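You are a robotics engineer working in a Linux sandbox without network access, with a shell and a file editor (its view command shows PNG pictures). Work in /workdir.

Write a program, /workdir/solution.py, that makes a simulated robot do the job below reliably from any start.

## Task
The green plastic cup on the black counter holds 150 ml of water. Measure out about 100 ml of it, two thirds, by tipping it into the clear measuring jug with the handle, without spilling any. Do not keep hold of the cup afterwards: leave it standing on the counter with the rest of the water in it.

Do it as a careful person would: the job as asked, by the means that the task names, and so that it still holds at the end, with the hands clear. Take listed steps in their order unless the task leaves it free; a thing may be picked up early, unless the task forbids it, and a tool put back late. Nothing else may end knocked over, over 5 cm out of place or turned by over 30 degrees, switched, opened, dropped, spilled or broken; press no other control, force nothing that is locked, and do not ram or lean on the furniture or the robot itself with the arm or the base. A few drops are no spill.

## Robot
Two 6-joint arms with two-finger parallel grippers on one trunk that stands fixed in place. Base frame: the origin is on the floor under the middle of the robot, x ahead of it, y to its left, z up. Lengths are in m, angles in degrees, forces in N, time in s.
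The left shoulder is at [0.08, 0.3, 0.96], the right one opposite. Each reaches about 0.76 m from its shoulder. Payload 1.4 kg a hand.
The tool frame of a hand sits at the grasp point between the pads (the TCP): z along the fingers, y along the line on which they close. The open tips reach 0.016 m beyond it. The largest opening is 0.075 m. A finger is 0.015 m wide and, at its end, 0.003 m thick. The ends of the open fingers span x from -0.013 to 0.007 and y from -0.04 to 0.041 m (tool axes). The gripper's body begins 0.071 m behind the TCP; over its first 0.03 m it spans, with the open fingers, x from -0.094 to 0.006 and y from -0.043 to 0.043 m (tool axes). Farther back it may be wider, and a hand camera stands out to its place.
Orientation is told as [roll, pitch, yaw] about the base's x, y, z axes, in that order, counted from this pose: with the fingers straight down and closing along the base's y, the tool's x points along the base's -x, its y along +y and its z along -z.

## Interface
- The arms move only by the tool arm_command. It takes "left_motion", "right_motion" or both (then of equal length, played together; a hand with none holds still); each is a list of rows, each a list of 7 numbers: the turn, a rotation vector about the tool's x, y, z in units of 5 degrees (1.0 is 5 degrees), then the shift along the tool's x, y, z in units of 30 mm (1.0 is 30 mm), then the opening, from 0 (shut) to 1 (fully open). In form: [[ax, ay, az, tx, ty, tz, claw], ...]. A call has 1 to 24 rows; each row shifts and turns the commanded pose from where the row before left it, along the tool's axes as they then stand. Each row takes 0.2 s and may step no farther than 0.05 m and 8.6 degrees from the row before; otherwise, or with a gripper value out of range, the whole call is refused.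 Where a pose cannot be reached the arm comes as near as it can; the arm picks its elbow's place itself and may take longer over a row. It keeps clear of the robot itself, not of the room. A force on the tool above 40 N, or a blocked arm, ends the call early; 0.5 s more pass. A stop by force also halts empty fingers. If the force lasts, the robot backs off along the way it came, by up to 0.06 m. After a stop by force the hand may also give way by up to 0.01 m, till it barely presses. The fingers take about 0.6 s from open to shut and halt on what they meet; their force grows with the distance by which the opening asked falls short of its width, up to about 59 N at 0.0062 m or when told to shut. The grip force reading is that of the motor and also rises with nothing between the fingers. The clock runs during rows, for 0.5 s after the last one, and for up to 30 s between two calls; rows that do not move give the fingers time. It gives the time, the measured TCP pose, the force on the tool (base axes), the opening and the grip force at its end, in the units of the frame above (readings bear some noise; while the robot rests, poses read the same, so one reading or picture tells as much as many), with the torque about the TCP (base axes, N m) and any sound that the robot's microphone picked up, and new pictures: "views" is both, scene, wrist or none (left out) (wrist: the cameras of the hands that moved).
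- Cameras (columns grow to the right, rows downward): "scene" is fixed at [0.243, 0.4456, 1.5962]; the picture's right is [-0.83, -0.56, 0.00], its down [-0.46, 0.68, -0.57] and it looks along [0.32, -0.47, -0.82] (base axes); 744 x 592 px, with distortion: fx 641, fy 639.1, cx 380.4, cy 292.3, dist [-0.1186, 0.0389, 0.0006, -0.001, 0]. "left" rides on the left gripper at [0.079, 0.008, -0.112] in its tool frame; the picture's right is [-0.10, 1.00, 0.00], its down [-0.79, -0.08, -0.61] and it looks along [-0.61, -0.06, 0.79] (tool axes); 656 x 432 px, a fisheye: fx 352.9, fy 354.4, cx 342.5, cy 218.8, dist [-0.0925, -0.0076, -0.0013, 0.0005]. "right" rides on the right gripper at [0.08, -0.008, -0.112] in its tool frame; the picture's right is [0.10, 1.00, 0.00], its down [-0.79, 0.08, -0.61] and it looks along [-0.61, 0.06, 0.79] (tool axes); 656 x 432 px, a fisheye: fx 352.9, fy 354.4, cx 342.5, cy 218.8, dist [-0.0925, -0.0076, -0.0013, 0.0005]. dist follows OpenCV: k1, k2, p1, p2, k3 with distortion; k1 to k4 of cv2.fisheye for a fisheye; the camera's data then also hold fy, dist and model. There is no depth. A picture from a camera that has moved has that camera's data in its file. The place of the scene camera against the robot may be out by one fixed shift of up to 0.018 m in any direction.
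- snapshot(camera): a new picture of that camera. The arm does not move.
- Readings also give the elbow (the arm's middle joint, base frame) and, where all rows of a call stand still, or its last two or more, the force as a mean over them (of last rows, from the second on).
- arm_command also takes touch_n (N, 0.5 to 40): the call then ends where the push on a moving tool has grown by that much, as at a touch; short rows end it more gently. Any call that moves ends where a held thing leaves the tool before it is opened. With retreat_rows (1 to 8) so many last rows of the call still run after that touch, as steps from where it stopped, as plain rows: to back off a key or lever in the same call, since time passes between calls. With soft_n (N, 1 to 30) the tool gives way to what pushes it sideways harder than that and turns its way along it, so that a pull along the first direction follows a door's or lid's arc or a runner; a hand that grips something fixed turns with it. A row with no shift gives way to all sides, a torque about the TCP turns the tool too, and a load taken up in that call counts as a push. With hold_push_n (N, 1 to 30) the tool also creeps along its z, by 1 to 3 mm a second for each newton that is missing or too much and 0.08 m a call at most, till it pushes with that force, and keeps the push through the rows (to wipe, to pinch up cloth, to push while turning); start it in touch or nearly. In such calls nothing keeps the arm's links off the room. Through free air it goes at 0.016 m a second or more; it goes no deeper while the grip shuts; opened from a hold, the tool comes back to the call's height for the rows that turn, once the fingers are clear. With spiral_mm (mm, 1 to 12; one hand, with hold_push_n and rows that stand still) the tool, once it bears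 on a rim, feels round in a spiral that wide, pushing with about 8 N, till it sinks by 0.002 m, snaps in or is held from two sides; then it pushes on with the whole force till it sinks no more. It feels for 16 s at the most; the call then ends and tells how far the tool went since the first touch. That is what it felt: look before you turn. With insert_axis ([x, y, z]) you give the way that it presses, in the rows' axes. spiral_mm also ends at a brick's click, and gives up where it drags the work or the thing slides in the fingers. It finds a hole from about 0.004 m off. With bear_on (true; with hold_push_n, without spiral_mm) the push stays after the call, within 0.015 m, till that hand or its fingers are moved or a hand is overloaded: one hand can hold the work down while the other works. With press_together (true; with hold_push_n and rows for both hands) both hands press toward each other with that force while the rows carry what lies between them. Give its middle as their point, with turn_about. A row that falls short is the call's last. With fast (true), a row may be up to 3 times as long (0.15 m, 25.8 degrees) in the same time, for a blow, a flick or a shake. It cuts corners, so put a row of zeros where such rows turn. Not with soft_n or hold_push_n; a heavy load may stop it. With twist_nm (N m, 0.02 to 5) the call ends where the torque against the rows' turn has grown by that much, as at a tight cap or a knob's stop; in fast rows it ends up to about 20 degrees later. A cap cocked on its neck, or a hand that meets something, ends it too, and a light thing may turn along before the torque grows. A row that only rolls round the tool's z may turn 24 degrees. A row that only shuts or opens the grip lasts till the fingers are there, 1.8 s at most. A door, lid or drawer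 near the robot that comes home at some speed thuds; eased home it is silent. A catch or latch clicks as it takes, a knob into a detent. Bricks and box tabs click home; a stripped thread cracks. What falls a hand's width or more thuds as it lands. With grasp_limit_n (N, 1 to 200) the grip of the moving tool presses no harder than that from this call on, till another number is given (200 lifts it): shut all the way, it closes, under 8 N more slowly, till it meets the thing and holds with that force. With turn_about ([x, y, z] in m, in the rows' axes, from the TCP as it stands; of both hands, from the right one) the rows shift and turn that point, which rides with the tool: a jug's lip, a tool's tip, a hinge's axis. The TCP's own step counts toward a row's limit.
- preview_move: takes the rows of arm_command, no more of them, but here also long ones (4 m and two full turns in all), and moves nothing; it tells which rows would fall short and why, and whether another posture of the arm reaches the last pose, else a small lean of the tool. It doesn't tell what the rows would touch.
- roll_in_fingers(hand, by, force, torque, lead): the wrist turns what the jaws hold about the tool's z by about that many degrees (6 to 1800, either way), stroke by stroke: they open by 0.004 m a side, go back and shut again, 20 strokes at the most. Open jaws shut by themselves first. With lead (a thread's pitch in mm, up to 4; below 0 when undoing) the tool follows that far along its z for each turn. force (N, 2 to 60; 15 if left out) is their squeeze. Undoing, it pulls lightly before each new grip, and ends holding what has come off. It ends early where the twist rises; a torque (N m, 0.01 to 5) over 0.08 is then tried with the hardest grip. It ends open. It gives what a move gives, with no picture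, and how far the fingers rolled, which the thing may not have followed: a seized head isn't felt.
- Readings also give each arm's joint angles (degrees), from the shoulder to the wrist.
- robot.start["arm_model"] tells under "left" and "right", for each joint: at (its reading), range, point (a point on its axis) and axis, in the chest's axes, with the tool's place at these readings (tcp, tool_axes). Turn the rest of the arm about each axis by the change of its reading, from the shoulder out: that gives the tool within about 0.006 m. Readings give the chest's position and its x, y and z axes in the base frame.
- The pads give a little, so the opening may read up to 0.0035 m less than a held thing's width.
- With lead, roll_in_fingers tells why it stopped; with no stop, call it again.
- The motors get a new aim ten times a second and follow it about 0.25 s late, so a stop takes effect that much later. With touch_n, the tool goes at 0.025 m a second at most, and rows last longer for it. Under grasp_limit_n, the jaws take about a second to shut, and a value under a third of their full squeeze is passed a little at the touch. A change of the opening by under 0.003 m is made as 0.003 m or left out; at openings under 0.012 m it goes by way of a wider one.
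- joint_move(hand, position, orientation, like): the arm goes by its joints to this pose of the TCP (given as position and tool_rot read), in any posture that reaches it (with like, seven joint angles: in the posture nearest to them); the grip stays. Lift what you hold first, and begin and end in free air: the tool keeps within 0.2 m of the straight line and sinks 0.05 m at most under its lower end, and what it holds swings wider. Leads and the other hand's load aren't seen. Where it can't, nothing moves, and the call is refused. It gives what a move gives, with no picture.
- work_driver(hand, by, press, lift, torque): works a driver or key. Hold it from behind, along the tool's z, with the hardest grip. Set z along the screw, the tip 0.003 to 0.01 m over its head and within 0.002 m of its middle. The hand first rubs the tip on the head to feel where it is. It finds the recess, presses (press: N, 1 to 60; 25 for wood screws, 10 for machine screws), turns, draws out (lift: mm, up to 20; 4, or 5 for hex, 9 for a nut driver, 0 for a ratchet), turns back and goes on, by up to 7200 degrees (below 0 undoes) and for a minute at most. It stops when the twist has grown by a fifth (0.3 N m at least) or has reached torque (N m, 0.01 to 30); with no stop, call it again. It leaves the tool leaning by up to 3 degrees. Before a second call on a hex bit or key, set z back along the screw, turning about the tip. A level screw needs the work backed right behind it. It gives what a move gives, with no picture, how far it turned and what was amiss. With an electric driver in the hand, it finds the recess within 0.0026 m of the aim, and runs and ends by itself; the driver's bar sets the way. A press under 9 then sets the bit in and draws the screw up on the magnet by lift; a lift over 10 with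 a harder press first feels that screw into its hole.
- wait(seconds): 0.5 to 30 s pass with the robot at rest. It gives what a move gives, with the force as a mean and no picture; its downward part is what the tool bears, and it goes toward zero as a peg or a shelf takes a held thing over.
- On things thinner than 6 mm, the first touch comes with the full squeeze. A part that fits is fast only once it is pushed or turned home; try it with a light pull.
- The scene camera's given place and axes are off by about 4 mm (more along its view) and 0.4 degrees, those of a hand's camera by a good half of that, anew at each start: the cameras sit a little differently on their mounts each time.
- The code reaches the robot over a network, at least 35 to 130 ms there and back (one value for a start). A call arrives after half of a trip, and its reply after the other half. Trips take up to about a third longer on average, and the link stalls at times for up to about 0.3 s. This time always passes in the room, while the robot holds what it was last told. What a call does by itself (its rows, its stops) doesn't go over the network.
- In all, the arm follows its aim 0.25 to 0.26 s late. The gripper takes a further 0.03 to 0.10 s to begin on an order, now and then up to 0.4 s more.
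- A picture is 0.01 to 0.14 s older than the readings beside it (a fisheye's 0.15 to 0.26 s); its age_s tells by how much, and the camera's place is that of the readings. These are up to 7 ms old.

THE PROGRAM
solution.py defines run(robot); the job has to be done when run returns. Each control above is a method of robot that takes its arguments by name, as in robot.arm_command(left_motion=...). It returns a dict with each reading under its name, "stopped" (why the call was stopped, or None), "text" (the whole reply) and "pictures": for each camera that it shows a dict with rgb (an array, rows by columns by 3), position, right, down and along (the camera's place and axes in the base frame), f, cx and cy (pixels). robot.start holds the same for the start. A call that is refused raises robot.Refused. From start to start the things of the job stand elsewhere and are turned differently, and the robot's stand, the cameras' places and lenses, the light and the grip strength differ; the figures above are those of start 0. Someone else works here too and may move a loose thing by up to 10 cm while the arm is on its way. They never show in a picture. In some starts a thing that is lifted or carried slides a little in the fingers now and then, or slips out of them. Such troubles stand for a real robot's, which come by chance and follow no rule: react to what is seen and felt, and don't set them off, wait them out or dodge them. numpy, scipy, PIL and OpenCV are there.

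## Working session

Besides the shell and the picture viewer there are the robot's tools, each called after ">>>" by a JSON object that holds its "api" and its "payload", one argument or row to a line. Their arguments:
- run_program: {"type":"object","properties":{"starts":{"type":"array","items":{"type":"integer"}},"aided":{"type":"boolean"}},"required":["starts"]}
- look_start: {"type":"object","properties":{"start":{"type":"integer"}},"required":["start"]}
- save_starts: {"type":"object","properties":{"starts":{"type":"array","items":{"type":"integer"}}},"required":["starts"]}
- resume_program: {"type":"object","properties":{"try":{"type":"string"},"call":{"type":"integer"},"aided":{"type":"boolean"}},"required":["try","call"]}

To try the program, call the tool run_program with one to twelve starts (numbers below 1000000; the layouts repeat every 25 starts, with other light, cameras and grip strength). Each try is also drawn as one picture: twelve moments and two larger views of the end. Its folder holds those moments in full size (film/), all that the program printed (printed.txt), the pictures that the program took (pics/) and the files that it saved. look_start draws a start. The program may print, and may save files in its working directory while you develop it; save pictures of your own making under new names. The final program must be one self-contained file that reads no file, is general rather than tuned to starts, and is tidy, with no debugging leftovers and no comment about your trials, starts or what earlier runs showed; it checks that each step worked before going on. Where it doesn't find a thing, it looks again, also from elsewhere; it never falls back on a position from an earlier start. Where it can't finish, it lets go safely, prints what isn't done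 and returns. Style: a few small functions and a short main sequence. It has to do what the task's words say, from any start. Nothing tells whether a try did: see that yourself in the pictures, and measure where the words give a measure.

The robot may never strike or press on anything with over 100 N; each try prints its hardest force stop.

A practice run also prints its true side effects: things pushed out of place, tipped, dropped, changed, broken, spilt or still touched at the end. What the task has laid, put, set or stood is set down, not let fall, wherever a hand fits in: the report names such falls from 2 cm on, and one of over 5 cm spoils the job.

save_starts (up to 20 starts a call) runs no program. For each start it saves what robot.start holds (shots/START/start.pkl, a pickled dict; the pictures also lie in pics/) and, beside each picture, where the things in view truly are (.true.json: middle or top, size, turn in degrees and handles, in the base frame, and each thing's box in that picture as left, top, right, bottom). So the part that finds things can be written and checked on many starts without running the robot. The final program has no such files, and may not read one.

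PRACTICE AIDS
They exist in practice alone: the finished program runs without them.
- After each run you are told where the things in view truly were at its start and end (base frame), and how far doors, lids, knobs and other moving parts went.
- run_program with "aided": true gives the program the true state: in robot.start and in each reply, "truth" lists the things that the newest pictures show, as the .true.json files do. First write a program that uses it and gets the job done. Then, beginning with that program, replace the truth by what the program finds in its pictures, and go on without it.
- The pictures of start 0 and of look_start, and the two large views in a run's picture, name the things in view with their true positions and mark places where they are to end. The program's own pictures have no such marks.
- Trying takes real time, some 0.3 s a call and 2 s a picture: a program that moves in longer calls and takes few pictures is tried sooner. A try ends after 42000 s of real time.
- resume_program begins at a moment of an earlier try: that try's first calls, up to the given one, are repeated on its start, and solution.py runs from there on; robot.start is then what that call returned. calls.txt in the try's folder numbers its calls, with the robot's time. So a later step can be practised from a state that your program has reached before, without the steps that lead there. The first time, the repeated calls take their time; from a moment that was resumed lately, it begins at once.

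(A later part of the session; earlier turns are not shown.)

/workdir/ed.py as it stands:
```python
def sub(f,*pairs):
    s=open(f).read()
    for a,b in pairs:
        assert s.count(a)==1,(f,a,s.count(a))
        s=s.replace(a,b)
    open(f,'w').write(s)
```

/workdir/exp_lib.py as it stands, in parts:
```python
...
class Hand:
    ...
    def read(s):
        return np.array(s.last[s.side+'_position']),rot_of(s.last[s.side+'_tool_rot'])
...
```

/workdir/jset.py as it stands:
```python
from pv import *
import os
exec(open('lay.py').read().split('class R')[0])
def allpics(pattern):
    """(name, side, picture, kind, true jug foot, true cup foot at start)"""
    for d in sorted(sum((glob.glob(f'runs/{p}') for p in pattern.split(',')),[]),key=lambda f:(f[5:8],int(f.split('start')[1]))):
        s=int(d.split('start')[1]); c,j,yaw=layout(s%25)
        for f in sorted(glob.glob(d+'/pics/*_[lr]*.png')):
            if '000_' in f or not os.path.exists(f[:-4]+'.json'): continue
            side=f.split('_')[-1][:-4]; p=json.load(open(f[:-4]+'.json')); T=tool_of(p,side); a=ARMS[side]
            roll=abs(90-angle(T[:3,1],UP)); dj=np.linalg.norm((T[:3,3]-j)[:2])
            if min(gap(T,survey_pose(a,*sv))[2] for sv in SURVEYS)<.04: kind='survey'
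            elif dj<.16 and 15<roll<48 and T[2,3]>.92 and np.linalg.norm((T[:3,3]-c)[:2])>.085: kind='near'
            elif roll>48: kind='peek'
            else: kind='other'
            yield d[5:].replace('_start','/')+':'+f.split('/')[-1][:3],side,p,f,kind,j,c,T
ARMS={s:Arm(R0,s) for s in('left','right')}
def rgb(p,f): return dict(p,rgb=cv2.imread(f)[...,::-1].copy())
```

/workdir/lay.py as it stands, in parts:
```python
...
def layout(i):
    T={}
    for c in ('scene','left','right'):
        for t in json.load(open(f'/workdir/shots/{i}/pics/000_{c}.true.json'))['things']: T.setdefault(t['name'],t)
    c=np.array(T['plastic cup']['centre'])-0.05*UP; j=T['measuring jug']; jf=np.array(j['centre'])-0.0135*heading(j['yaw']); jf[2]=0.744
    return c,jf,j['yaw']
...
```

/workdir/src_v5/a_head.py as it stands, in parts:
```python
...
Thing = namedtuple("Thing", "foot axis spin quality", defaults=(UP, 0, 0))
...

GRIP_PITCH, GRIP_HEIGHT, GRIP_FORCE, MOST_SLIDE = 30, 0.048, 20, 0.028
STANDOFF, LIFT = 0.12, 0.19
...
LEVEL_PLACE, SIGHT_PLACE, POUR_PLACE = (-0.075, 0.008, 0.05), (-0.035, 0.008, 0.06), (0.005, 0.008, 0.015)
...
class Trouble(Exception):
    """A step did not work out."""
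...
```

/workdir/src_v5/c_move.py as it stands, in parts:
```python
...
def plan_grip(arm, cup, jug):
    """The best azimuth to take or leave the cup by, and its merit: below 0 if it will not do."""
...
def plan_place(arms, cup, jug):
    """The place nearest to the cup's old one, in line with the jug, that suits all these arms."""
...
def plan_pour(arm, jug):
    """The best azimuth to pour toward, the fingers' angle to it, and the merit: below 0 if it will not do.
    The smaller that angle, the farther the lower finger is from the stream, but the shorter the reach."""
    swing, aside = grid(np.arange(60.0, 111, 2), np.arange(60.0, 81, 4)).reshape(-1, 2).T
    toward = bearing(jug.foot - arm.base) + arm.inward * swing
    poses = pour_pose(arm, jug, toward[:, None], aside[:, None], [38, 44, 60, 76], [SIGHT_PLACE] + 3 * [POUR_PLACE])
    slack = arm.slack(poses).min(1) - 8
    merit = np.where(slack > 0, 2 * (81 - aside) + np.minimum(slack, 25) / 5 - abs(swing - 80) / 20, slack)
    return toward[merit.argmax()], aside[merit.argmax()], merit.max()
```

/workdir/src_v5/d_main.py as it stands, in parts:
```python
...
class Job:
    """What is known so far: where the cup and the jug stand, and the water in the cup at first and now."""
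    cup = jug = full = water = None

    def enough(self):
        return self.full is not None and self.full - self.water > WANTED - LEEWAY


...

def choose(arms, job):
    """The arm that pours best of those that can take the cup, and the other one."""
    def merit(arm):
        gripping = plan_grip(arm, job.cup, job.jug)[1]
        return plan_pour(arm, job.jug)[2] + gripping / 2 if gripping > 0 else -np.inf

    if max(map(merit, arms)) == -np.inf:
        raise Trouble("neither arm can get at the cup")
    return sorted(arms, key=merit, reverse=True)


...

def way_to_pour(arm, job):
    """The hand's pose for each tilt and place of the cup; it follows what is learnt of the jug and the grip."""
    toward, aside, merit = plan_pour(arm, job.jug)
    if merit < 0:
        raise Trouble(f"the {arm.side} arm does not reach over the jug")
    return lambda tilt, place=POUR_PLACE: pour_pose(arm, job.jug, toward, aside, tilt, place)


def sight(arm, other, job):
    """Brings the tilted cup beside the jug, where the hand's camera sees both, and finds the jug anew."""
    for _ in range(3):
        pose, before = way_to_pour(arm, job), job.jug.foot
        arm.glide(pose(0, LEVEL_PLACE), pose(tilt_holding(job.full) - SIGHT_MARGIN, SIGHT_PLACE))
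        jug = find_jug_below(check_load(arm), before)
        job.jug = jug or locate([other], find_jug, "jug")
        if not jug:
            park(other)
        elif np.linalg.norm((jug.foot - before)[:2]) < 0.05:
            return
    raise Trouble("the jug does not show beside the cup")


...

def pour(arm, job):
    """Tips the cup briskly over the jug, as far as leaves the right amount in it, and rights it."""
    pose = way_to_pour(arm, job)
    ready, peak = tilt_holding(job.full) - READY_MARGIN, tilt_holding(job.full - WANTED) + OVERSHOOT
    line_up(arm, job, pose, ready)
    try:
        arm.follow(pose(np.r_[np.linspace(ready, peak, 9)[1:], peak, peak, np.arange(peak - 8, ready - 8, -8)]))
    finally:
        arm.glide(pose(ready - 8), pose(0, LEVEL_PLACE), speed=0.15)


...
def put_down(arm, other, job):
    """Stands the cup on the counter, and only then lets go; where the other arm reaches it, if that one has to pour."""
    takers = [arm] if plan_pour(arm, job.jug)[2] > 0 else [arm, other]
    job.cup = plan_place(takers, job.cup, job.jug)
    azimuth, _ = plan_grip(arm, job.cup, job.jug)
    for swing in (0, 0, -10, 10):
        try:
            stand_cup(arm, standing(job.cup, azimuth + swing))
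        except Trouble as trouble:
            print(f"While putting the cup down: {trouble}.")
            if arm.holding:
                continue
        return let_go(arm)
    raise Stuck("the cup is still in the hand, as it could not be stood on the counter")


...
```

```bash
cd /workdir && cat src/b_see*; cat t52.py; cat mk.py; cat ed.py; cat dev_wrap.py
```

```text
# ---------------------------------------------------------------- seeing

class View:
    """A picture from a hand's fisheye camera."""

    def __init__(self, picture):
        self.eye = np.array(picture["position"], float)
        self.axes = Rotation.from_matrix([picture[k] for k in ("right", "down", "along")]).as_matrix()
        self.focal = np.array([picture["f"], picture["fy"]])
        self.centre = np.array([picture["cx"], picture["cy"]])
        self.warp = [*picture["dist"][::-1], 1]
        rgb = gaussian_filter(picture["rgb"].astype(np.float32), (0.6, 0.6, 0))
        lit = rgb[(rgb.min(2) > 25) & (rgb.max(2) < 230)]
        rgb /= np.median(lit / lit[:, 1:2], 0)                   # the room is mostly grey
        self.colours, self.grey = np.moveaxis(rgb, 2, 0), rgb.mean(2)
        self.tint = np.clip((rgb[..., 1] - rgb[..., ::2].max(2)) / (self.grey + 8), 0, 0.4) / 0.4

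    def project(self, points):
        seen = (points - self.eye) @ self.axes.T
        off_axis = np.minimum(np.arctan2(np.hypot(seen[..., :1], seen[..., 1:2]), seen[..., 2:]), 1.5)
        return unit(seen[..., :2]) * off_axis * np.polyval(self.warp, off_axis ** 2) * self.focal + self.centre

    def at(self, channel, points):
        return sample(channel, self.project(points))


def sample(channel, pixels):
    return map_coordinates(channel, [pixels[..., 1], pixels[..., 0]], order=1, mode="nearest")


def outline(shape, eye, foot, axis, grow=0.0, count=24):
    """A vessel's silhouette as seen from eye, in four pieces: side, foot, side, rim."""
    sight = eye - foot
    above = (sight @ axis)[..., None]
    near = sight - above * axis
    flare = (shape.rim - shape.foot) / shape.height
    edge = np.arccos(np.clip((shape.foot + flare * above) / np.linalg.norm(near, axis=-1, keepdims=True), -1, 1))
    t = (np.arange(count) + 0.5) / count
    front, back = edge * (1 - 2 * t), edge + 2 * (np.pi - edge) * t
    arcs = np.stack([-edge + 0 * t, np.where(above > 0, -front, -back),
                     edge + 0 * t, np.where(above > shape.height, back, front)], -2)[..., None]
    rise = np.array([1 - t, 0 * t, t, 1 + 0 * t])[..., None]
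    near = unit(near)[..., None, None, :]
    outward = np.cos(arcs) * near + np.sin(arcs) * np.cross(axis, near)
    return (foot[..., None, None, :] + (rise * (shape.height + 2 * grow) - grow) * axis
            + (shape.foot + grow + flare * shape.height * rise) * outward)


def jug_rings(foot, axis, spin, swell=0.0, count=60):
    """The jug's rim, with its spout, and the edge of its floor, which looks wider or narrower through water."""
    azimuths = np.arange(count) * 360 / count - 180
    outward = heading(azimuths + spin) @ align(UP, axis).T
    rim = JUG.rim + JUG_SPOUT * np.exp(-(azimuths[:, None] / 17.4) ** 2)
    return foot + np.array([JUG.height * axis + rim * outward, JUG.floor * axis + (JUG.foot + swell) * outward])


def fall(channel, lines, blur, edge=STEP):
    """How strongly a falling step or a bright line shows at each point of lines in a picture."""
    return -(2 * blur) ** edge * gaussian_filter1d(sample(channel, lines), 2 * blur, order=edge)


def normals(pixels):
    """Outward normals of curves in a picture, whichever way they run."""
    across = unit(np.gradient(pixels, axis=-2))[..., ::-1] * [1, -1]
    return across * np.sign(dot(pixels - pixels.reshape(-1, 2).mean(0), across).sum(-1))[..., None, None]


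def fit(view, curves, edges, guess, reaches, lean):
    """Fits a thing's curves to the edges in a picture; its axis may be about lean degrees off the guess.
    Edges are sought within each of the reaches in turn. Its quality is the share of the curves that lies on them."""
    sideways = align(UP, guess.axis)[:, :2] * np.radians(lean)

    def pose(x):
        return guess.foot + 0.02 * x[:3], unit(guess.axis + sideways @ x[3:5]), guess.spin + 20 * x[5]

    def drawn(x):
        return view.project(curves(*pose(x), 0.004 * x[6]))

    def snap(x, reach):
        pixels = drawn(x)
        outward, steps = normals(pixels), around(reach + 16, 0.5)
        strength = edges(pixels[..., None, :] + steps[:, None] * outward[..., None, :]) * (abs(steps) <= reach)
        weights = np.clip(strength / (strength.max(-1, keepdims=True) + 1e-9) - 0.8, 0, 0.2)
        weights *= abs(steps - steps[strength.argmax(-1), None]) < 1.2
        offsets = dot(weights, steps) / (weights.sum(-1) + 1e-9)
        return pixels + offsets[..., None] * outward, outward, np.clip((strength.max(-1) - 1) / 3, 0, 1)

    def misses(x, found, outward, seen):
        return np.r_[(seen * dot(drawn(x) - found, outward)).ravel(), 2 * x]

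    x = np.zeros(7)
    for reach in reaches:
        x = least_squares(misses, x, args=snap(x, reach), loss="cauchy", f_scale=max(0.5, reach / 4), max_nfev=15).x
    found, outward, seen = snap(x, 6)
    return Thing(*pose(x), np.mean((seen > 0) & (abs(misses(x, found, outward, 1)[:-7]) < 1).reshape(seen.shape)))


def fit_cup(view, guess, lean):
    def edges(lines):
        """Sharp changes of colour near where the green ends; a sheen greys the cup's last millimetres."""
        sharp = np.linalg.norm([fall(colour, lines, 1) for colour in view.colours], axis=0)
        return sharp * np.clip(fall(view.tint, lines, size / 4), 0, 0.15) * 3

    size = 0.01 * view.focal[0] / np.linalg.norm(guess.foot + CUP.height / 2 * guess.axis - view.eye)
    return fit(view, lambda foot, axis, *_: outline(CUP, view.eye, foot, axis), edges, guess,
               (size + 2, size / 2 + 2, size / 4 + 2, 3, 2), lean)


def fit_jug(view, guess, lean, close):
    def rings(foot, axis, spin, swell):
        return jug_rings(foot, axis, spin, close * (swell - 0.001))

    def edges(lines):
        """The rim shows as a line; the floor's edge does so only up close, and as a step from afar."""
        return np.array([fall(view.grey, lines[0], 1, LINE), fall(view.grey, lines[1], 1, LINE if close else STEP)])

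    return fit(view, rings, edges, guess, (6, 4, 3, 2, 2), lean)


def best(things, quality):
    return max((thing for thing in things if thing.quality > quality), key=lambda thing: thing.quality, default=None)


def peaks(places, scores, count=4):
    top = scores == maximum_filter(scores, 7)
    return places[top][np.argsort(-scores[top])[:count]]


def find_cup(view, places, axis=UP):
    """The cup in a picture, looked for with its foot at these places; None if it does not show."""
    inner, outer = (view.at(view.tint, outline(CUP, view.eye, places, axis, grow, 8)) for grow in (-0.005, 0.007))
    fits = (fit_cup(view, Thing(foot, axis), 4) for foot in peaks(places, (inner - outer).mean((-1, -2))))
    return best((cup for cup in fits if angle(cup.axis, axis) < 15), 0.33)


def jug_scores(view, places):
    """How much each place looks like the jug's foot: an even, pale disc in a pale body."""
    def contrast(curves, most):
        inner, outer = (view.at(view.grey, curves(grow)) for grow in (-0.007, 0.007))
        return np.clip((inner - outer) / (outer + 20), -most, most).mean(-1)

    disc = contrast(lambda grow: ring(places, JUG.foot + grow, 24), 0.15)
    body = contrast(lambda grow: outline(JUG, view.eye, places, UP, grow, 10)[..., :3, :, :], 0.25)
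    floor = view.at(view.grey, np.concatenate([ring(places, radius, 12) for radius in (0.012, 0.025, 0.038)], -2))
    return disc + body.min(-1) - floor.std(-1) / (floor.mean(-1) + 20)


def rim_guesses(view, foot):
    """The two likeliest ways for the jug's rim to lie above a foot."""
    nudges = grid(around(0.021, 0.0015), around(0.021, 0.0015), [JUG.height]).reshape(-1, 3)
    guesses = []
    for base in foot + around(0.08, 0.02)[:, None] * (view.eye - foot):
        rim = view.project(ring(base + nudges, JUG.rim, 40))
        outward = 2 * normals(rim[0])
        beside = (sample(view.grey, rim - outward) + sample(view.grey, rim + outward)) / 2
        shine = np.clip(sample(view.grey, rim) - beside, -5, 5).mean(1)
        guesses.append(Thing(base, unit(nudges[shine.argmax()]), 0, shine.max()))
    return sorted(guesses, key=lambda guess: guess.quality)[-2:]


def upright_jugs(view, guesses, close):
    """The jug fitted from each guess, with its spout every way round, wherever it comes to stand on the counter."""
    fits = (fit_jug(view, guess._replace(spin=spin), 10, close) for guess in guesses for spin in range(0, 360, 40))
    return (jug for jug in fits if angle(jug.axis, UP) < 12 and abs(jug.foot[2] - COUNTER) < 0.07)


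def find_jug(view, places):
    """The jug in a picture from afar, looked for with its foot at these places; None if it does not show.
    The fainter its foot, the better it has to fit."""
    scores = jug_scores(view, places)
    guesses = rim_guesses(view, peaks(places, scores)[0])
    return best(upright_jugs(view, guesses, close=False), max(0.45, 0.85 - 2 * scores.max()))


def find_jug_below(view, foot):
    """The jug in a picture from just above it, by its thin, bright rings; None if it does not show near that foot."""
    def shine(centres, radius):
        return view.at(lines, ring(centres, radius, 32)).mean(-1)

    grey = gaussian_filter(view.grey, 0.6)
    lines = gaussian_filter(maximum_filter(np.clip(15 * (grey - grey_opening(grey, 5)) / (grey + 30), 0, 1), 3), 1)
    lines -= gaussian_filter(lines, 6)
    tops = foot + grid(around(0.12, 0.003), around(0.12, 0.003), JUG.height + around(0.032, 0.008))
    axes = unit(grid(around(0.12, 0.01), around(0.12, 0.01), [1])).reshape(-1, 3)
    guesses = []
    for top in peaks(tops, shine(tops, JUG.rim), 3):
        axis = axes[shine(top - (JUG.height - JUG.floor) * axes, JUG.foot - 0.001).argmax()]
        guesses.append(Thing(top - JUG.height * axis, axis))
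    return best(upright_jugs(view, guesses, close=True), 0.45)


def refit_jug(view, jug):
    """The jug in a picture from just above it, close to where it was last seen; None if it is not there."""
    feet = nearby(jug.foot, 0.008).reshape(-1, 3)
    return best((fit_jug(view, jug._replace(foot=foot), 1, close=True) for foot in feet), 0.45)


def inner_radius(height):
    return CUP.foot - CUP_WALL + (CUP.rim - CUP.foot) * height / CUP.height


def volume_below(level, tilt=0.0):
    """What the tilted cup holds below a level, counted upward from the middle of its foot."""
    heights = np.linspace(CUP.floor, CUP.height, 400)
    radii, t = inner_radius(heights), np.radians(max(tilt, 0.5))
    chord = np.clip((heights * np.cos(t) - level) / np.sin(t) / radii, -1, 1)
    areas = radii ** 2 * (np.arccos(chord) - chord * np.sqrt(1 - chord ** 2))
    return 1e6 * areas.mean() * (CUP.height - CUP.floor)


def tilt_holding(water):
    """The steepest tilt at which the cup holds this much."""
    tilts = np.arange(90.0, 0, -1)
    lips = turn(LEFT, tilts) @ [inner_radius(CUP.height), 0, CUP.height]
    return np.interp(water, [volume_below(lip[2], tilt) for lip, tilt in zip(lips, tilts)], tilts)


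def gauge(view, cup):
    """The water in the standing cup, from where its grey surface meets the green wall; None if that does not show."""
    levels = np.arange(CUP.floor, CUP.height - 0.015, 0.00025)
    rot = align(UP, cup.axis)
    eye = (view.eye - cup.foot) @ rot
    wall = inner_radius(levels)[:, None, None] * heading(bearing(-eye) + around(50, 2)) + levels[:, None, None] * UP
    mouth = wall + (eye - wall) * (CUP.height - wall[..., 2:]) / (eye[2] - wall[..., 2:])
    shown = np.linalg.norm(mouth[..., :2], axis=-1) < CUP.rim - 0.005
    rise = gaussian_filter1d(view.at(view.tint, cup.foot + wall @ rot.T), 6, axis=0, order=1)
    steps = (rise * shown).sum(1) / np.maximum(shown.sum(1), 15)
    return volume_below(levels[steps.argmax()]) if steps.max() > 0.01 else None
from jset import *
exec(open('src/d_main.py').read())
arms=[ARMS['right'],ARMS['left']]
print(tilt_holding(150),tilt_holding(50))
def table(arm,jug,aside,tilts,places):
    swing=np.arange(50.,121,2); toward=bearing(jug.foot-arm.base)+arm.inward*swing
    P=pour_pose(arm,jug,toward[:,None],np.full((len(swing),1),aside),tilts,places); S=arm.slack(P); R=1000*(UPPER_ARM+FOREARM-np.linalg.norm(arm.links(P)[3],axis=-1)); return swing,S,R
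for i in range(25):
    c,j,yaw=layout(i); job=Job(); job.cup=Thing(c); job.jug=Thing(j+[.012,0,0]); a,o=choose(arms,job)
    out=[]
    for aside in (52,56,60,64):
        sw,S,R=table(a,job.jug,aside,[38,44,60,76],[SIGHT_PLACE]+3*[POUR_PLACE]); k=S[:,1:].min(1).argmax(); out.append(f'a{aside} sw{sw[k]:.0f} {S[k].round().astype(int)}')
    rel=plan_place(arms,job.cup,job.jug)
    print(i,a.side[0],j[:2].round(2),*out,'| pour %.0f %.0f grip %.0f %.0f relay %.2f %.0f %.0f'%(*(plan_pour(x,job.jug)[2] for x in(a,o)),*(plan_grip(x,job.cup,job.jug)[1] for x in (a,o)),np.linalg.norm(rel.foot-c),*(plan_grip(x,rel,job.jug)[1] for x in (a,o))))
c,j,yaw=layout(6); sw,S,R=table(arms[0],Thing(j+[.012,0,0]),56,[38,44,60,76],[SIGHT_PLACE]+3*[POUR_PLACE])
for x in zip(sw[::3],S[::3].round(),R[::3].round()): print(*x)
print(arms[0].limits)
import sys,pickle
def keys(starts,vals):
    K={}
    for s,v in zip(starts,vals):
        st=pickle.load(open(f'shots/{s}/start.pkl','rb')); K[round(st['left_position'][0]*1e4)+round(st['right_position'][1]*1e4)*7]=v
    assert len(K)==len(starts); return K
def build(*extra,tail=''):
    open('solution.py','w').write(''.join(open(f).read() for f in ('src/a_head.py','src/b_see.py','src/c_move.py','src/d_main.py',*extra))+tail)
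if __name__=='__main__': build(*sys.argv[1:])
def sub(f,*pairs):
    s=open(f).read()
    for a,b in pairs:
        assert s.count(a)==1,(f,a,s.count(a))
        s=s.replace(a,b)
    open(f,'w').write(s)

# ---- dev
import pickle as _pickle, time as _time, os as _os, sys as _sys, re as _re
LOG=[]
class Logged:
    def __init__(s,robot): s._r=robot; s.start=robot.start; s.Refused=robot.Refused; LOG.append(('start',robot.start))
    def __getattr__(s,name):
        f=getattr(s._r,name)
        def g(**k):
            fr=_sys._getframe(1); st=[]
            while fr: st.append(fr.f_code.co_name); fr=fr.f_back
            tag=next((n for n in st if n in ('locate','peek','let_go','take','lift','sight','line_up','pour','touch_down','put_down')),'run')
            if tag=='touch_down' and DEV_TOUCH: k['views']='wrist'
            t=_time.time(); r=f(**k); r['wall']=_time.time()-t; r['args']=k; LOG.append((tag,r)); return r
        return g
NOTES=[]
def _spy(name,show=None):
    f=globals()[name]
    def g(*a,**k):
        r=f(*a,**k); NOTES.append((name,len(LOG),[x for x in a if isinstance(x,(Thing,float,int))],r if not isinstance(r,View) else None))
        if show: show(a,r)
        return r
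    globals()[name]=g
DEV_TOUCH=False
for _n in ('find_cup','find_jug','find_jug_below','refit_jug','gauge','locate','sight','plan_pour'): _spy(_n)
_run=run
def run(robot):
    try: _run(Logged(robot))
    finally: _pickle.dump(LOG,open('log.pkl','wb')); _pickle.dump([(n,i,[tuple(x) if isinstance(x,Thing) else x for x in a],tuple(r) if isinstance(r,Thing) else r) for n,i,a,r in NOTES],open('notes.pkl','wb'))
```

```bash
cd /workdir && cat jset.py && time python t52.py
```

```text
from pv import *
import os
exec(open('lay.py').read().split('class R')[0])
def allpics(pattern):
    """(name, side, picture, kind, true jug foot, true cup foot at start)"""
    for d in sorted(sum((glob.glob(f'runs/{p}') for p in pattern.split(',')),[]),key=lambda f:(f[5:8],int(f.split('start')[1]))):
        s=int(d.split('start')[1]); c,j,yaw=layout(s%25)
        for f in sorted(glob.glob(d+'/pics/*_[lr]*.png')):
            if '000_' in f or not os.path.exists(f[:-4]+'.json'): continue
            side=f.split('_')[-1][:-4]; p=json.load(open(f[:-4]+'.json')); T=tool_of(p,side); a=ARMS[side]
            roll=abs(90-angle(T[:3,1],UP)); dj=np.linalg.norm((T[:3,3]-j)[:2])
            if min(gap(T,survey_pose(a,*sv))[2] for sv in SURVEYS)<.04: kind='survey'
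            elif dj<.16 and 15<roll<48 and T[2,3]>.92 and np.linalg.norm((T[:3,3]-c)[:2])>.085: kind='near'
            elif roll>48: kind='peek'
            else: kind='other'
            yield d[5:].replace('_start','/')+':'+f.split('/')[-1][:3],side,p,f,kind,j,c,T
ARMS={s:Arm(R0,s) for s in('left','right')}
def rgb(p,f): return dict(p,rgb=cv2.imread(f)[...,::-1].copy())
50.96867859561938 69.98928303113321
0 l [0.67 0.16] a52 sw82 [-3 14 15 18] a56 sw82 [ 7 23 24 28] a60 sw84 [14 31 35 41] a64 sw86 [20 40 45 40] | pour 44 -81 grip 100 100 relay 0.00 100 100
1 r [0.57 0.18] a52 sw82 [-66 -52 -52 -50] a56 sw82 [-57 -44 -43 -40] a60 sw84 [-50 -35 -32 -27] a64 sw86 [-44 -28 -22 -15] | pour -23 47 grip 100 -1 relay 0.09 100 86
2 r [ 0.59 -0.02] a52 sw82 [22 40 41 43] a56 sw80 [34 49 49 46] a60 sw80 [43 57 56 44] a64 sw82 [49 62 55 44] | pour 47 46 grip 100 -1 relay 0.00 100 -1
3 l [0.62 0.21] a52 sw80 [44 53 54 46] a56 sw80 [49 58 55 45] a60 sw82 [53 63 54 44] a64 sw82 [58 66 56 44] | pour 47 -74 grip 100 88 relay 0.00 100 88
4 r [0.59 0.11] a52 sw82 [-39 -24 -24 -22] a56 sw82 [-30 -15 -15 -11] a60 sw84 [-23  -7  -4   2] a64 sw86 [-17   1   6  14] | pour 3 47 grip 100 -1 relay 0.16 100 88
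5 r [0.54 0.06] a52 sw80 [30 47 46 45] a56 sw80 [40 53 54 46] a60 sw80 [49 58 56 44] a64 sw82 [54 63 55 44] | pour 47 47 grip 100 -1 relay 0.12 94 47
6 r [0.63 0.  ] a52 sw82 [-15   1   2   5] a56 sw82 [-5 10 11 15] a60 sw84 [ 1 19 22 28] a64 sw86 [ 8 27 32 40] | pour 42 42 grip 100 -1 relay 0.00 100 -1
7 r [0.61 0.05] a52 sw82 [-26 -10 -10  -7] a56 sw82 [-16  -1   0   3] a60 sw84 [-10   7  11  16] a64 sw86 [-3 15 21 28] | pour 26 47 grip 100 -1 relay 0.09 94 51
8 l [0.57 0.15] a52 sw80 [47 57 54 46] a56 sw80 [52 62 55 45] a60 sw82 [57 64 55 45] a64 sw82 [61 66 56 43] | pour 47 -4 grip 100 100 relay 0.00 100 100
9 l [0.52 0.16] a52 sw80 [51 61 54 46] a56 sw82 [55 61 54 45] a60 sw82 [60 60 55 44] a64 sw84 [64 57 55 44] | pour 47 34 grip 98 100 relay 0.00 98 100
10 l [0.53 0.16] a52 sw80 [51 61 54 46] a56 sw82 [55 61 54 45] a60 sw82 [60 60 55 44] a64 sw84 [64 58 55 44] | pour 47 34 grip 100 90 relay 0.00 100 90
11 r [0.56 0.05] a52 sw82 [14 32 33 36] a56 sw82 [24 41 43 44] a60 sw80 [35 49 50 44] a64 sw82 [42 57 55 44] | pour 47 47 grip 100 -1 relay 0.09 96 54
12 l [0.68 0.26] a52 sw82 [ 5 22 23 26] a56 sw82 [14 31 32 36] a60 sw84 [21 39 43 42] a64 sw82 [32 47 50 44] | pour 46 -148 grip 100 100 relay 0.00 100 100
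13 l [0.58 0.17] a52 sw80 [47 56 54 46] a56 sw80 [51 61 55 45] a60 sw82 [56 64 55 45] a64 sw82 [60 66 56 43] | pour 47 -25 grip 100 100 relay 0.00 100 100
14 l [0.61 0.16] a52 sw80 [43 52 53 46] a56 sw80 [48 57 55 45] a60 sw82 [53 62 54 44] a64 sw82 [58 66 56 44] | pour 47 -38 grip 100 86 relay 0.00 100 86
15 r [0.62 0.03] a52 sw82 [-17  -1   0   3] a56 sw82 [-7  8  9 13] a60 sw84 [ 0 17 20 26] a64 sw86 [ 6 25 30 38] | pour 35 47 grip 100 73 relay 0.01 100 63
16 l [0.47 0.15] a52 sw82 [52 54 52 46] a56 sw82 [56 52 50 45] a60 sw84 [58 49 47 44] a64 sw84 [55 47 44 42] | pour 47 47 grip 100 95 relay 0.01 100 95
17 l [0.64 0.13] a52 sw82 [23 42 43 43] a56 sw80 [35 51 50 46] a60 sw80 [44 57 56 44] a64 sw82 [51 62 55 44] | pour 47 -40 grip 100 93 relay 0.00 100 93
18 r [ 0.62 -0.02] a52 sw82 [ 2 19 20 23] a56 sw82 [11 28 29 33] a60 sw84 [18 36 40 42] a64 sw82 [29 44 46 44] | pour 45 42 grip 60 -1 relay 0.00 60 -1
19 l [0.51 0.21] a52 sw80 [52 58 54 46] a56 sw82 [56 56 54 45] a60 sw84 [60 53 51 44] a64 sw84 [59 51 48 44] | pour 47 -1 grip 100 100 relay 0.00 100 100
20 l [0.57 0.16] a52 sw80 [48 57 54 46] a56 sw80 [53 62 55 45] a60 sw82 [57 64 55 45] a64 sw82 [61 66 56 43] | pour 47 -7 grip 88 100 relay 0.00 88 100
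21 l [0.66 0.1 ] a52 sw82 [-6 11 12 15] a56 sw82 [ 4 20 21 25] a60 sw84 [11 28 32 38] a64 sw86 [17 36 42 40] | pour 44 -40 grip 100 100 relay 0.00 100 100
22 l [0.55 0.23] a52 sw80 [50 60 54 46] a56 sw82 [54 61 54 45] a60 sw82 [59 63 55 44] a64 sw84 [63 61 54 43] | pour 47 -45 grip 99 100 relay 0.03 98 100
23 l [0.64 0.27] a52 sw78 [41 50 49 46] a56 sw80 [46 55 55 45] a60 sw82 [51 60 54 44] a64 sw82 [56 65 56 44] | pour 47 -127 grip 100 100 relay 0.00 100 100
24 r [0.48 0.01] a52 sw80 [49 58 54 47] a56 sw82 [53 62 53 45] a60 sw82 [58 64 55 45] a64 sw84 [62 64 54 43] | pour 47 47 grip 98 23 relay 0.03 84 30
50.0 [  2. -16. -44. -72.] [  2. -16. -44. -72.]
56.0 [  6.  -7. -30. -52.] [  6.  -7. -30. -52.]
62.0 [  7.   0. -17. -33.] [  7.   0. -17. -33.]
68.0 [  6.   6.  -6. -16.] [  6.   6.  -6. -16.]
74.0 [ 2.  9.  3. -1.] [ 2.  9.  3. -1.]
80.0 [-3. 10. 10. 11.] [-3. 10. 10. 11.]
86.0 [-10.  10.  14.  22.] [-10.  10.  14.  22.]
92.0 [-20.   7.  17.  30.] [-20.   7.  17.  30.]
98.0 [-30.   3.  19.  29.] [-30.   3.  19.  36.]
104.0 [-43.  -3.  18.  25.] [-43.  -3.  18.  41.]
110.0 [-57. -11.  15.  20.] [-57. -11.  15.  43.]
116.0 [-72. -21.  11.  16.] [-72. -21.  11.  43.]
[[   2.  175.]
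 [ -88.   88.]
 [   2.  178.]
 [-118.  118.]]
real	0m1.917s
user	0m2.075s
sys	0m0.036s
```

```bash
cd /workdir && ls runs | tail -30; cat ana.py; cat t32.py; cat t51.py; cat exp8.py
```

```text
013_start116
014_start110
014_start114
014_start116
014_start119
014_start121
014_start122
015_start122
015_start13
015_start16
015_start21
015_start22
016_start10
016_start14
016_start17
016_start19
016_start20
016_start23
017_start200
017_start201
017_start202
017_start203
017_start204
017_start205
017_start206
017_start207
017_start208
017_start209
017_start210
017_start211
from data import *
exec(open('src/d_main.py').read())
def runs(pattern): return sorted(sum((glob.glob(f'runs/{p}/log.pkl') for p in pattern.split(',')),[]),key=lambda f:(f[5:8],int(f.split('start')[1].split('/')[0])))
def get(f): return pickle.load(open(f,'rb')),pickle.load(open(f.replace('log.pkl','notes.pkl'),'rb'))
def name(f): return f[5:-8].replace('_start','/')
def sidem(r): return next(k[:-7] for k in r['args'] if k.endswith('_motion'))
if __name__=='__main__':
  for f in runs(sys.argv[1]):
    L,N=get(f); print('==',name(f),'wall %.0f'%sum(r.get('wall',0) for _,r in L))
    print(' ',' '.join(f"{L[i-1][0]}:{n[5:]}={r and round(r[3],2)}" for n,i,a,r in N if n.startswith('find')))
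    print('  gauge',[r and round(r,1) for n,i,a,r in N if n=='gauge'],'plan',[np.round(r).astype(int).tolist() for n,i,a,r in N if n=='plan_pour'][-1])
    print('  tilts',[(t,(tr(r,'plastic cup')or{}).get('tilt')) for t,r in L if t in('lift','sight','line_up','put_down') and r.get('pictures')])
from ana import *
# true lip against the jug at the last line_up look, and true grip height over time
for f in runs(sys.argv[1]):
    L,N=get(f); out=[]; last=None; j=None
    for i,(t,r) in enumerate(L):
        if 'time' in r and t!='start' and any(k.endswith('_motion') for k in r['args']): last=r
        j=tr(r,'measuring jug') or j; c=tr(r,'plastic cup')
        if t in('lift','sight','line_up','put_down') and r.get('pictures') and c:
            side=sidem(last); T=tool(last,side); d=T[:3,:3].T@(np.array(c['centre'])-T[:3,3])
            s=f"{t} {(d*1000).round().astype(int)} w{last[side+'_width']*1000:.1f}"
            if t=='line_up':
                jf=np.array(j['centre'])-0.0135*heading(j['yaw']); p=[x for n,k,a,x in N if n=='plan_pour' and k<=i][-1]
                e=turn(UP,-p[0])@(np.array(c['centre'])-jf); th=np.radians(c['tilt'])
                s+=f" LIP x{1000*(e[0]+.05*np.sin(th)+.037*np.cos(th)):.0f} y{1000*e[1]:.0f} heel{1000*(c['centre'][2]-.05*np.cos(th)-.029*np.sin(th)-.889):.0f}"
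            out.append(s)
    print(name(f),' | '.join(out))
from jset import *
exec(open('src/d_main.py').read())
out=[]; last=None; run0=None
for n,s,p,f,k,j,c,T in allpics(sys.argv[1]):
    run=n.split(':')[0]
    if run!=run0: last=None; run0=run
    roll=abs(90-angle(T[:3,1],UP))
    if 15<roll<48 and k!='survey' and T[2,3]>.92: last=(n,p,f,T); continue
    if last and k=='other' and .86<T[2,3]<.95:
        n0,p0,f0,T0=last; last=None; v=View(rgb(p0,f0)); usual=T0@np.linalg.inv(grip_pose())
        cup=find_cup(v,carried(usual,grid(np.arange(-0.016,0.03,0.004),around(0.004,0.004),np.arange(-0.054,0.02,0.003))),usual[:3,2])
        if cup is None: continue
        C=frame(align(usual[:3,2],cup.axis)@usual[:3,:3],cup.foot); grip=np.linalg.inv(C)@T0; aside=abs(bearing(C[:3,:3].T@-UP))
        im=gam(rgb(p,f),.5); im=im[150:400,390:540] if s=='right' else im[150:400,130:280][:,::-1]
        out.append((n,s,grip,aside,np.ascontiguousarray(im)))
pickle.dump(out,open(sys.argv[2],'wb'))

_run2=run; _pour=pour; _take=take; _sight=sight; CASE={}
def run(robot):
    CASE.clear(); CASE.update(KEYS.get(round(robot.start['left_position'][0]*1e4)+round(robot.start['right_position'][1]*1e4)*7,{})); print(CASE); _run2(robot)
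def pour(arm,job):
    global OVERSHOOT
    OVERSHOOT=CASE.pop('over',5.9); _pour(arm,job)
def take(arm,job):
    job.cup=job.cup._replace(foot=job.cup.foot+CASE.pop('cup',0)); _take(arm,job)
def sight(arm,other,job):
    job.jug=job.jug._replace(foot=job.jug.foot+CASE.pop('jug',0)); _sight(arm,other,job)
```

```bash
cd /workdir && cat > e_new.py <<'EOF'
from ed import sub
sub('src/a_head.py',("30, 0.048, 20, 0.028","30, 0.048, 20, 0.016"))
sub('src/c_move.py',
("[38, 44, 60, 76], [SIGHT_PLACE] + 3 * [POUR_PLACE])","[44, 60, 76], POUR_PLACE)"))
sub('src/d_main.py',
('''    cup = jug = full = water = None
''','''    cup = jug = full = water = None
    heir = None                                   # the arm that the cup was last set down for
'''),
('''def choose(arms, job):
    """The arm that pours best of those that can take the cup, and the other one."""
    def merit(arm):
        gripping = plan_grip(arm, job.cup, job.jug)[1]
        return plan_pour(arm, job.jug)[2] + gripping / 2 if gripping > 0 else -np.inf

    if max(map(merit, arms)) == -np.inf:
        raise Trouble("neither arm can get at the cup")
    return sorted(arms, key=merit, reverse=True)
''','''def aptness(arm, cup, job):
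    """How well an arm would take the cup from a place and pour it."""
    gripping = plan_grip(arm, cup, job.jug)[1]
    return plan_pour(arm, job.jug)[2] + gripping / 2 + 50 * (arm is job.heir) if gripping > 0 else -np.inf


def choose(arms, job):
    """The arm that pours best of those that can take the cup, and the other one."""
    arm, other = sorted(arms, key=lambda arm: aptness(arm, job.cup, job), reverse=True)
    if aptness(arm, job.cup, job) == -np.inf:
        raise Trouble("neither arm can get at the cup")
    return arm, other


def should_hand_over(arm, other, job):
    """Whether the pour is better left to the other arm, with the cup set down where both can take it."""
    place = plan_place([arm, other], job.cup, job.jug)
    return plan_pour(arm, job.jug)[2] < 0 or aptness(other, place, job) > aptness(arm, job.cup, job) + 10
'''),
('''def way_to_pour(arm, job):''','''def way_to_pour(arm, other, job):'''),
('''    toward, aside, merit = plan_pour(arm, job.jug)
    if merit < 0:
        raise Trouble(f"the {arm.side} arm does not reach over the jug")
''','''    if should_hand_over(arm, other, job):
        job.heir = other
        raise Trouble(f"the {arm.side} arm does not reach well over the jug")
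    toward, aside, _ = plan_pour(arm, job.jug)
'''),
("pose, before = way_to_pour(arm, job), job.jug.foot","pose, before = way_to_pour(arm, other, job), job.jug.foot"),
('''def pour(arm, job):''','''def pour(arm, other, job):'''),
("    pose = way_to_pour(arm, job)\n","    pose = way_to_pour(arm, other, job)\n"),
('''    takers = [arm] if plan_pour(arm, job.jug)[2] > 0 else [arm, other]
    job.cup = plan_place(takers, job.cup, job.jug)
''','''    job.cup = plan_place([arm, other] if job.heir is other else [arm], job.cup, job.jug)
'''),
("        pour(arm, job)\n","        pour(arm, other, job)\n"),
)
EOF
python e_new.py && cat > t53.py <<'EOF'
from jset import *
import time
exec(open('src/d_main.py').read())
arms=[ARMS['right'],ARMS['left']]
for i in range(25):
    c,j,yaw=layout(i); out=[]
    for dx in (-.015,0,.012,.025,.04):
        job=Job(); job.cup=Thing(c); job.jug=Thing(j+[dx,0,0]); a,o=choose(arms,job); t=time.time()
        h=should_hand_over(a,o,job); t=time.time()-t; s=f"{a.side[0]}{plan_pour(a,job.jug)[1]:.0f}/{plan_pour(a,job.jug)[2]:.0f}"
        if h:
            job.heir=o; p=plan_place([a,o],job.cup,job.jug); job.cup=p; a2,o2=choose(arms,job)
            s+=f">{a2.side[0]}{plan_pour(a2,job.jug)[1]:.0f} g{plan_grip(a2,p,job.jug)[1]:.0f} d{np.linalg.norm(p.foot-c):.2f}{'!' if should_hand_over(a2,o2,job) else ''}"
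        out.append(f'{s:24}')
    print(f'{i:2}',*out,'%.2fs'%t)
EOF
python t53.py
```

```text
 0 l60/47                   l60/47                   l60/47                   l60/44                   l64/35                   0.05s
 1 r76/10>l60 g90 d0.07     r80/1>l60 g86 d0.09      r80/-8>l60 g86 d0.09     r80/-18>l60 g86 d0.09    r80/-28>l60 g86 d0.09    0.05s
 2 r60/47                   r60/47                   r60/47                   r60/47                   r60/47                   0.05s
 3 l60/47                   l60/47                   l60/47                   l60/47                   l60/47                   0.05s
 4 r60/43                   r64/34                   r68/26>l60 g88 d0.16     r76/10>l60 g89 d0.16     r80/-1>l60 g79 d0.18     0.05s
 5 r60/47                   r60/47                   r60/47                   r60/47                   r60/47                   0.05s
 6 r60/47                   r60/46                   r60/44                   r64/35                   r68/26                   0.05s
 7 r60/46                   r60/44                   r64/35                   r68/27                   r76/11                   0.05s
 8 l60/47                   l60/47                   l60/47                   l60/47                   l60/47                   0.05s
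 9 r60/46                   l60/47                   l60/47                   l60/47                   l60/47                   0.05s
10 l60/47                   l60/47                   l60/47                   l60/47                   l60/47                   0.05s
11 r60/47                   r60/47                   r60/47                   r60/47                   r60/46                   0.06s
12 l60/47                   l60/47                   l60/47                   l60/46                   l60/43                   0.06s
13 l60/47                   l60/47                   l60/47                   l60/47                   l60/47                   0.06s
14 l60/47                   l60/47                   l60/47                   l60/47                   l60/47                   0.06s
15 r60/47                   r60/46                   r60/44                   l60/47                   l60/44                   0.05s
16 l60/47                   l60/47                   l60/47                   l60/47                   l60/47                   0.05s
17 l60/47                   l60/47                   l60/47                   l60/47                   l60/47                   0.05s
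18 r60/47                   r60/47                   r60/47                   r60/45                   r60/43                   0.05s
19 l60/47                   l60/47                   l60/47                   l60/47                   l60/47                   0.05s
20 l60/47                   l60/47                   l60/47                   l60/47                   l60/47                   0.05s
21 l60/47                   l60/47                   l60/46                   l60/44                   l64/34                   0.05s
22 l60/47                   l60/47                   l60/47                   l60/47                   l60/47                   0.05s
23 l60/47                   l60/47                   l60/47                   l60/47                   l60/47                   0.05s
24 r60/47                   r60/47                   r60/47                   r60/47                   r60/47                   0.05s
```

```bash
cd /workdir && diff -r src_v5 src; python mk.py dev_wrap.py && python -c "import ast;ast.parse(open('solution.py').read());print('ok')"
```

```text
diff -r src_v5/a_head.py src/a_head.py
36c36
< GRIP_PITCH, GRIP_HEIGHT, GRIP_FORCE, MOST_SLIDE = 30, 0.048, 20, 0.028
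---
> GRIP_PITCH, GRIP_HEIGHT, GRIP_FORCE, MOST_SLIDE = 30, 0.048, 20, 0.016
diff -r src_v5/c_move.py src/c_move.py
188c188
<     poses = pour_pose(arm, jug, toward[:, None], aside[:, None], [38, 44, 60, 76], [SIGHT_PLACE] + 3 * [POUR_PLACE])
---
>     poses = pour_pose(arm, jug, toward[:, None], aside[:, None], [44, 60, 76], POUR_PLACE)
diff -r src_v5/d_main.py src/d_main.py
5a6
>     heir = None                                   # the arm that the cup was last set down for
40a42,47
> def aptness(arm, cup, job):
>     """How well an arm would take the cup from a place and pour it."""
>     gripping = plan_grip(arm, cup, job.jug)[1]
>     return plan_pour(arm, job.jug)[2] + gripping / 2 + 50 * (arm is job.heir) if gripping > 0 else -np.inf
> 
> 
43,47c50,51
<     def merit(arm):
<         gripping = plan_grip(arm, job.cup, job.jug)[1]
<         return plan_pour(arm, job.jug)[2] + gripping / 2 if gripping > 0 else -np.inf
< 
<     if max(map(merit, arms)) == -np.inf:
---
>     arm, other = sorted(arms, key=lambda arm: aptness(arm, job.cup, job), reverse=True)
>     if aptness(arm, job.cup, job) == -np.inf:
49c53,59
<     return sorted(arms, key=merit, reverse=True)
---
>     return arm, other
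> 
> 
> def should_hand_over(arm, other, job):
>     """Whether the pour is better left to the other arm, with the cup set down where both can take it."""
>     place = plan_place([arm, other], job.cup, job.jug)
>     return plan_pour(arm, job.jug)[2] < 0 or aptness(other, place, job) > aptness(arm, job.cup, job) + 10
115c125
< def way_to_pour(arm, job):
---
> def way_to_pour(arm, other, job):
117,119c127,130
<     toward, aside, merit = plan_pour(arm, job.jug)
<     if merit < 0:
<         raise Trouble(f"the {arm.side} arm does not reach over the jug")
---
>     if should_hand_over(arm, other, job):
>         job.heir = other
>         raise Trouble(f"the {arm.side} arm does not reach well over the jug")
>     toward, aside, _ = plan_pour(arm, job.jug)
126c137
<         pose, before = way_to_pour(arm, job), job.jug.foot
---
>         pose, before = way_to_pour(arm, other, job), job.jug.foot
150c161
< def pour(arm, job):
---
> def pour(arm, other, job):
152c163
<     pose = way_to_pour(arm, job)
---
>     pose = way_to_pour(arm, other, job)
183,184c194
<     takers = [arm] if plan_pour(arm, job.jug)[2] > 0 else [arm, other]
<     job.cup = plan_place(takers, job.cup, job.jug)
---
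>     job.cup = plan_place([arm, other] if job.heir is other else [arm], job.cup, job.jug)
208c218
<         pour(arm, job)
---
>         pour(arm, other, job)
ok
```

>>> {"api": "run_program", "payload": {
  "starts": [204,206,207,208,201,15],
  "aided": true
}}

```text
start 204: the program ran to its end; ended at 134 s after 83 calls; force stops 0; side effects: none; picture: runs/018_start204/film.png
truly, at the start (base frame, m): plastic cup middle [0.625, -0.272, 0.794], turned 173.0 degrees; measuring jug middle [0.577, 0.116, 0.816], turned 173.0 degrees; spare pump head middle [0.772, 0.349, 0.895], slid to -0.0 (shut 0.0, open 0.011); spare pump middle [0.78, 0.35, 0.813], turned -82.0 degrees; clear spare bottle middle [0.78, 0.35, 0.805], turned -82.0 degrees; sponge middle [0.78, -0.24, 0.76]; top vanity unit drawer middle [0.708, 0.165, 0.632], slid to 0.0 (shut 0.0, open 0.415); scrubbing brush middle [0.827, -0.35, 0.786], turned 5.0 degrees
truly, at the end (base frame, m): plastic cup middle [0.612, -0.125, 0.794], turned -178.0 degrees; measuring jug middle [0.577, 0.116, 0.816], turned 173.0 degrees; spare pump head middle [0.772, 0.349, 0.895], slid to -0.0 (shut 0.0, open 0.011)
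truly, parts that move: spare pump head slides from 0 (shut) to 11 (open) mm: -0 at the start, -0 to -0 on the way, -0 at the end; top vanity unit drawer slides from 0 (shut) to 415 (open) mm: 0 at the start, 0 to 0 on the way, 0 at the end; left cleaning cupboard door turns from 0 (shut) to 108 (open) degrees: 0 at the start, 0 to 0 on the way, 0 at the end; second vanity unit drawer slides from 0 (shut) to 415 (open) mm: 0 at the start, 0 to 0 on the way, 0 at the end
Setback: the right arm does not reach well over the jug.
Done: the cup held 152 ml and was last seen standing with 49 ml.

start 206: the program ran to its end; ended at 79 s after 46 calls; force stops 0; side effects: none; picture: runs/018_start206/film.png
truly, at the start (base frame, m): plastic cup middle [0.639, -0.203, 0.794], turned 22.0 degrees; measuring jug middle [0.633, 0.015, 0.816], turned 74.0 degrees; spare pump head middle [0.772, 0.349, 0.895], slid to -0.0 (shut 0.0, open 0.011); spare pump middle [0.78, 0.35, 0.813], turned -82.0 degrees; clear spare bottle middle [0.78, 0.35, 0.805], turned -82.0 degrees; sponge middle [0.78, -0.24, 0.76]; top vanity unit drawer middle [0.708, 0.165, 0.632], slid to 0.0 (shut 0.0, open 0.415); scrubbing brush middle [0.827, -0.35, 0.786], turned 5.0 degrees
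truly, at the end (base frame, m): plastic cup middle [0.646, -0.201, 0.794], turned 26.0 degrees; measuring jug middle [0.633, 0.015, 0.816], turned 74.0 degrees; spare pump head middle [0.772, 0.349, 0.895], slid to -0.0 (shut 0.0, open 0.011)
truly, parts that move: spare pump head slides from 0 (shut) to 11 (open) mm: -0 at the start, -0 to -0 on the way, -0 at the end; top vanity unit drawer slides from 0 (shut) to 415 (open) mm: 0 at the start, 0 to 0 on the way, 0 at the end; left cleaning cupboard door turns from 0 (shut) to 108 (open) degrees: 0 at the start, 0 to 0 on the way, 0 at the end
Done: the cup held 150 ml and was last seen standing with 49 ml.

start 207: the program ran to its end; ended at 81 s after 45 calls; force stops 0; side effects: none; picture: runs/018_start207/film.png
truly, at the start (base frame, m): plastic cup middle [0.602, -0.214, 0.794], turned 162.0 degrees; measuring jug middle [0.616, 0.066, 0.816], turned 84.0 degrees; spare pump head middle [0.722, 0.349, 0.895], slid to -0.0 (shut 0.0, open 0.011); spare pump middle [0.73, 0.35, 0.813], turned -82.0 degrees; clear spare bottle middle [0.73, 0.35, 0.805], turned -82.0 degrees; sponge middle [0.73, -0.24, 0.76]; scrubbing brush middle [0.777, -0.35, 0.786], turned 5.0 degrees; funnel middle [0.75, 0.12, 0.783], turned 70.0 degrees; toothbrush middle [0.77, -0.14, 0.752], turned -10.0 degrees; tumbler middle [0.74, -0.04, 0.79], turned -90.0 degrees; blue refill cap middle [0.84, 0.25, 0.91], turned -98.0 degrees
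truly, at the end (base frame, m): plastic cup middle [0.609, -0.213, 0.794], turned 163.0 degrees; measuring jug middle [0.616, 0.066, 0.816], turned 84.0 degrees; spare pump head middle [0.722, 0.349, 0.895], slid to -0.0 (shut 0.0, open 0.011); spare pump middle [0.73, 0.35, 0.813], turned -82.0 degrees
truly, parts that move: spare pump head slides from 0 (shut) to 11 (open) mm: -0 at the start, -0 to -0 on the way, -0 at the end; left cleaning cupboard door turns from 0 (shut) to 108 (open) degrees: 0 at the start, 0 to 0 on the way, 0 at the end
Done: the cup held 149 ml and was last seen standing with 44 ml.

start 208: the program ran to its end; ended at 237 s after 136 calls; force stops 0; side effects: none; picture: runs/018_start208/film.png
truly, at the start (base frame, m): plastic cup middle [0.577, -0.142, 0.794], turned 97.0 degrees; measuring jug middle [0.559, 0.146, 0.816], turned -150.0 degrees; spare pump head middle [0.772, 0.399, 0.895], slid to -0.0 (shut 0.0, open 0.011); spare pump middle [0.78, 0.4, 0.813], turned -82.0 degrees; clear spare bottle middle [0.78, 0.4, 0.805], turned -82.0 degrees; top vanity unit drawer middle [0.708, 0.215, 0.632], slid to 0.0 (shut 0.0, open 0.415); sponge middle [0.78, -0.19, 0.76]; scrubbing brush middle [0.827, -0.3, 0.786], turned 5.0 degrees; funnel middle [0.8, 0.17, 0.783], turned 70.0 degrees
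truly, at the end (base frame, m): plastic cup middle [0.568, -0.155, 0.794], turned 86.0 degrees; measuring jug middle [0.559, 0.146, 0.816], turned -150.0 degrees; spare pump head middle [0.772, 0.399, 0.895], slid to -0.0 (shut 0.0, open 0.011)
truly, parts that move: spare pump head slides from 0 (shut) to 11 (open) mm: -0 at the start, -0 to -0 on the way, -0 at the end; top vanity unit drawer slides from 0 (shut) to 415 (open) mm: 0 at the start, 0 to 0 on the way, 0 at the end; left cleaning cupboard door turns from 0 (shut) to 108 (open) degrees: 0 at the start, 0 to 0 on the way, 0 at the end
Setback: the cup is no longer where it was.
Setback: the cup has slid in the fingers.
Setback: the cup has slid in the fingers.
Done: the cup held 152 ml and was last seen standing with 47 ml.

start 201: the program ran to its end; ended at 201 s after 121 calls; force stops 0; side effects: none; picture: runs/018_start201/film.png
truly, at the start (base frame, m): plastic cup middle [0.683, -0.119, 0.794], turned -67.0 degrees; measuring jug middle [0.57, 0.197, 0.816], turned 95.0 degrees; spare pump head middle [0.822, 0.349, 0.895], slid to -0.0 (shut 0.0, open 0.011); spare pump middle [0.83, 0.35, 0.813], turned -82.0 degrees; clear spare bottle middle [0.83, 0.35, 0.805], turned -82.0 degrees
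truly, at the end (base frame, m): plastic cup middle [0.641, -0.012, 0.794], turned -100.0 degrees; measuring jug middle [0.57, 0.197, 0.816], turned 96.0 degrees
truly, parts that move: spare pump head slides from 0 (shut) to 11 (open) mm: -0 at the start, -0 to -0 on the way, -0 at the end; top vanity unit drawer slides from 0 (shut) to 415 (open) mm: 0 at the start, 0 to 0 on the way, 0 at the end; left cleaning cupboard door turns from 0 (shut) to 108 (open) degrees: 0 at the start, 0 to 0 on the way, 0 at the end; second vanity unit drawer slides from 0 (shut) to 415 (open) mm: 0 at the start, 0 to 0 on the way, 0 at the end
Setback: the right arm does not reach well over the jug.
Setback: the cup has slid in the fingers.
Done: the cup held 151 ml and was last seen standing with 50 ml.

start 15: the program ran to its end; ended at 81 s after 46 calls; force stops 0; side effects: none; picture: runs/018_start15/film.png
truly, at the start (base frame, m): plastic cup middle [0.585, -0.167, 0.794], turned 32.0 degrees; measuring jug middle [0.612, 0.043, 0.816], turned 108.0 degrees; spare pump head middle [0.772, 0.349, 0.895], slid to -0.0 (shut 0.0, open 0.011); spare pump middle [0.78, 0.35, 0.813], turned -82.0 degrees; clear spare bottle middle [0.78, 0.35, 0.805], turned -82.0 degrees; sponge middle [0.78, -0.24, 0.76]; top vanity unit drawer middle [0.708, 0.165, 0.632], slid to 0.0 (shut 0.0, open 0.415); scrubbing brush middle [0.827, -0.35, 0.786], turned 5.0 degrees
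truly, at the end (base frame, m): plastic cup middle [0.59, -0.164, 0.794], turned 33.0 degrees; measuring jug middle [0.612, 0.043, 0.816], turned 108.0 degrees; spare pump head middle [0.772, 0.349, 0.895], slid to -0.0 (shut 0.0, open 0.011)
truly, parts that move: spare pump head slides from 0 (shut) to 11 (open) mm: -0 at the start, -0 to -0 on the way, -0 at the end; top vanity unit drawer slides from 0 (shut) to 415 (open) mm: 0 at the start, 0 to 0 on the way, 0 at the end; left cleaning cupboard door turns from 0 (shut) to 108 (open) degrees: 0 at the start, 0 to 0 on the way, 0 at the end; second vanity unit drawer slides from 0 (shut) to 415 (open) mm: 0 at the start, 0 to 0 on the way, 0 at the end
Done: the cup held 151 ml and was last seen standing with 45 ml.
```

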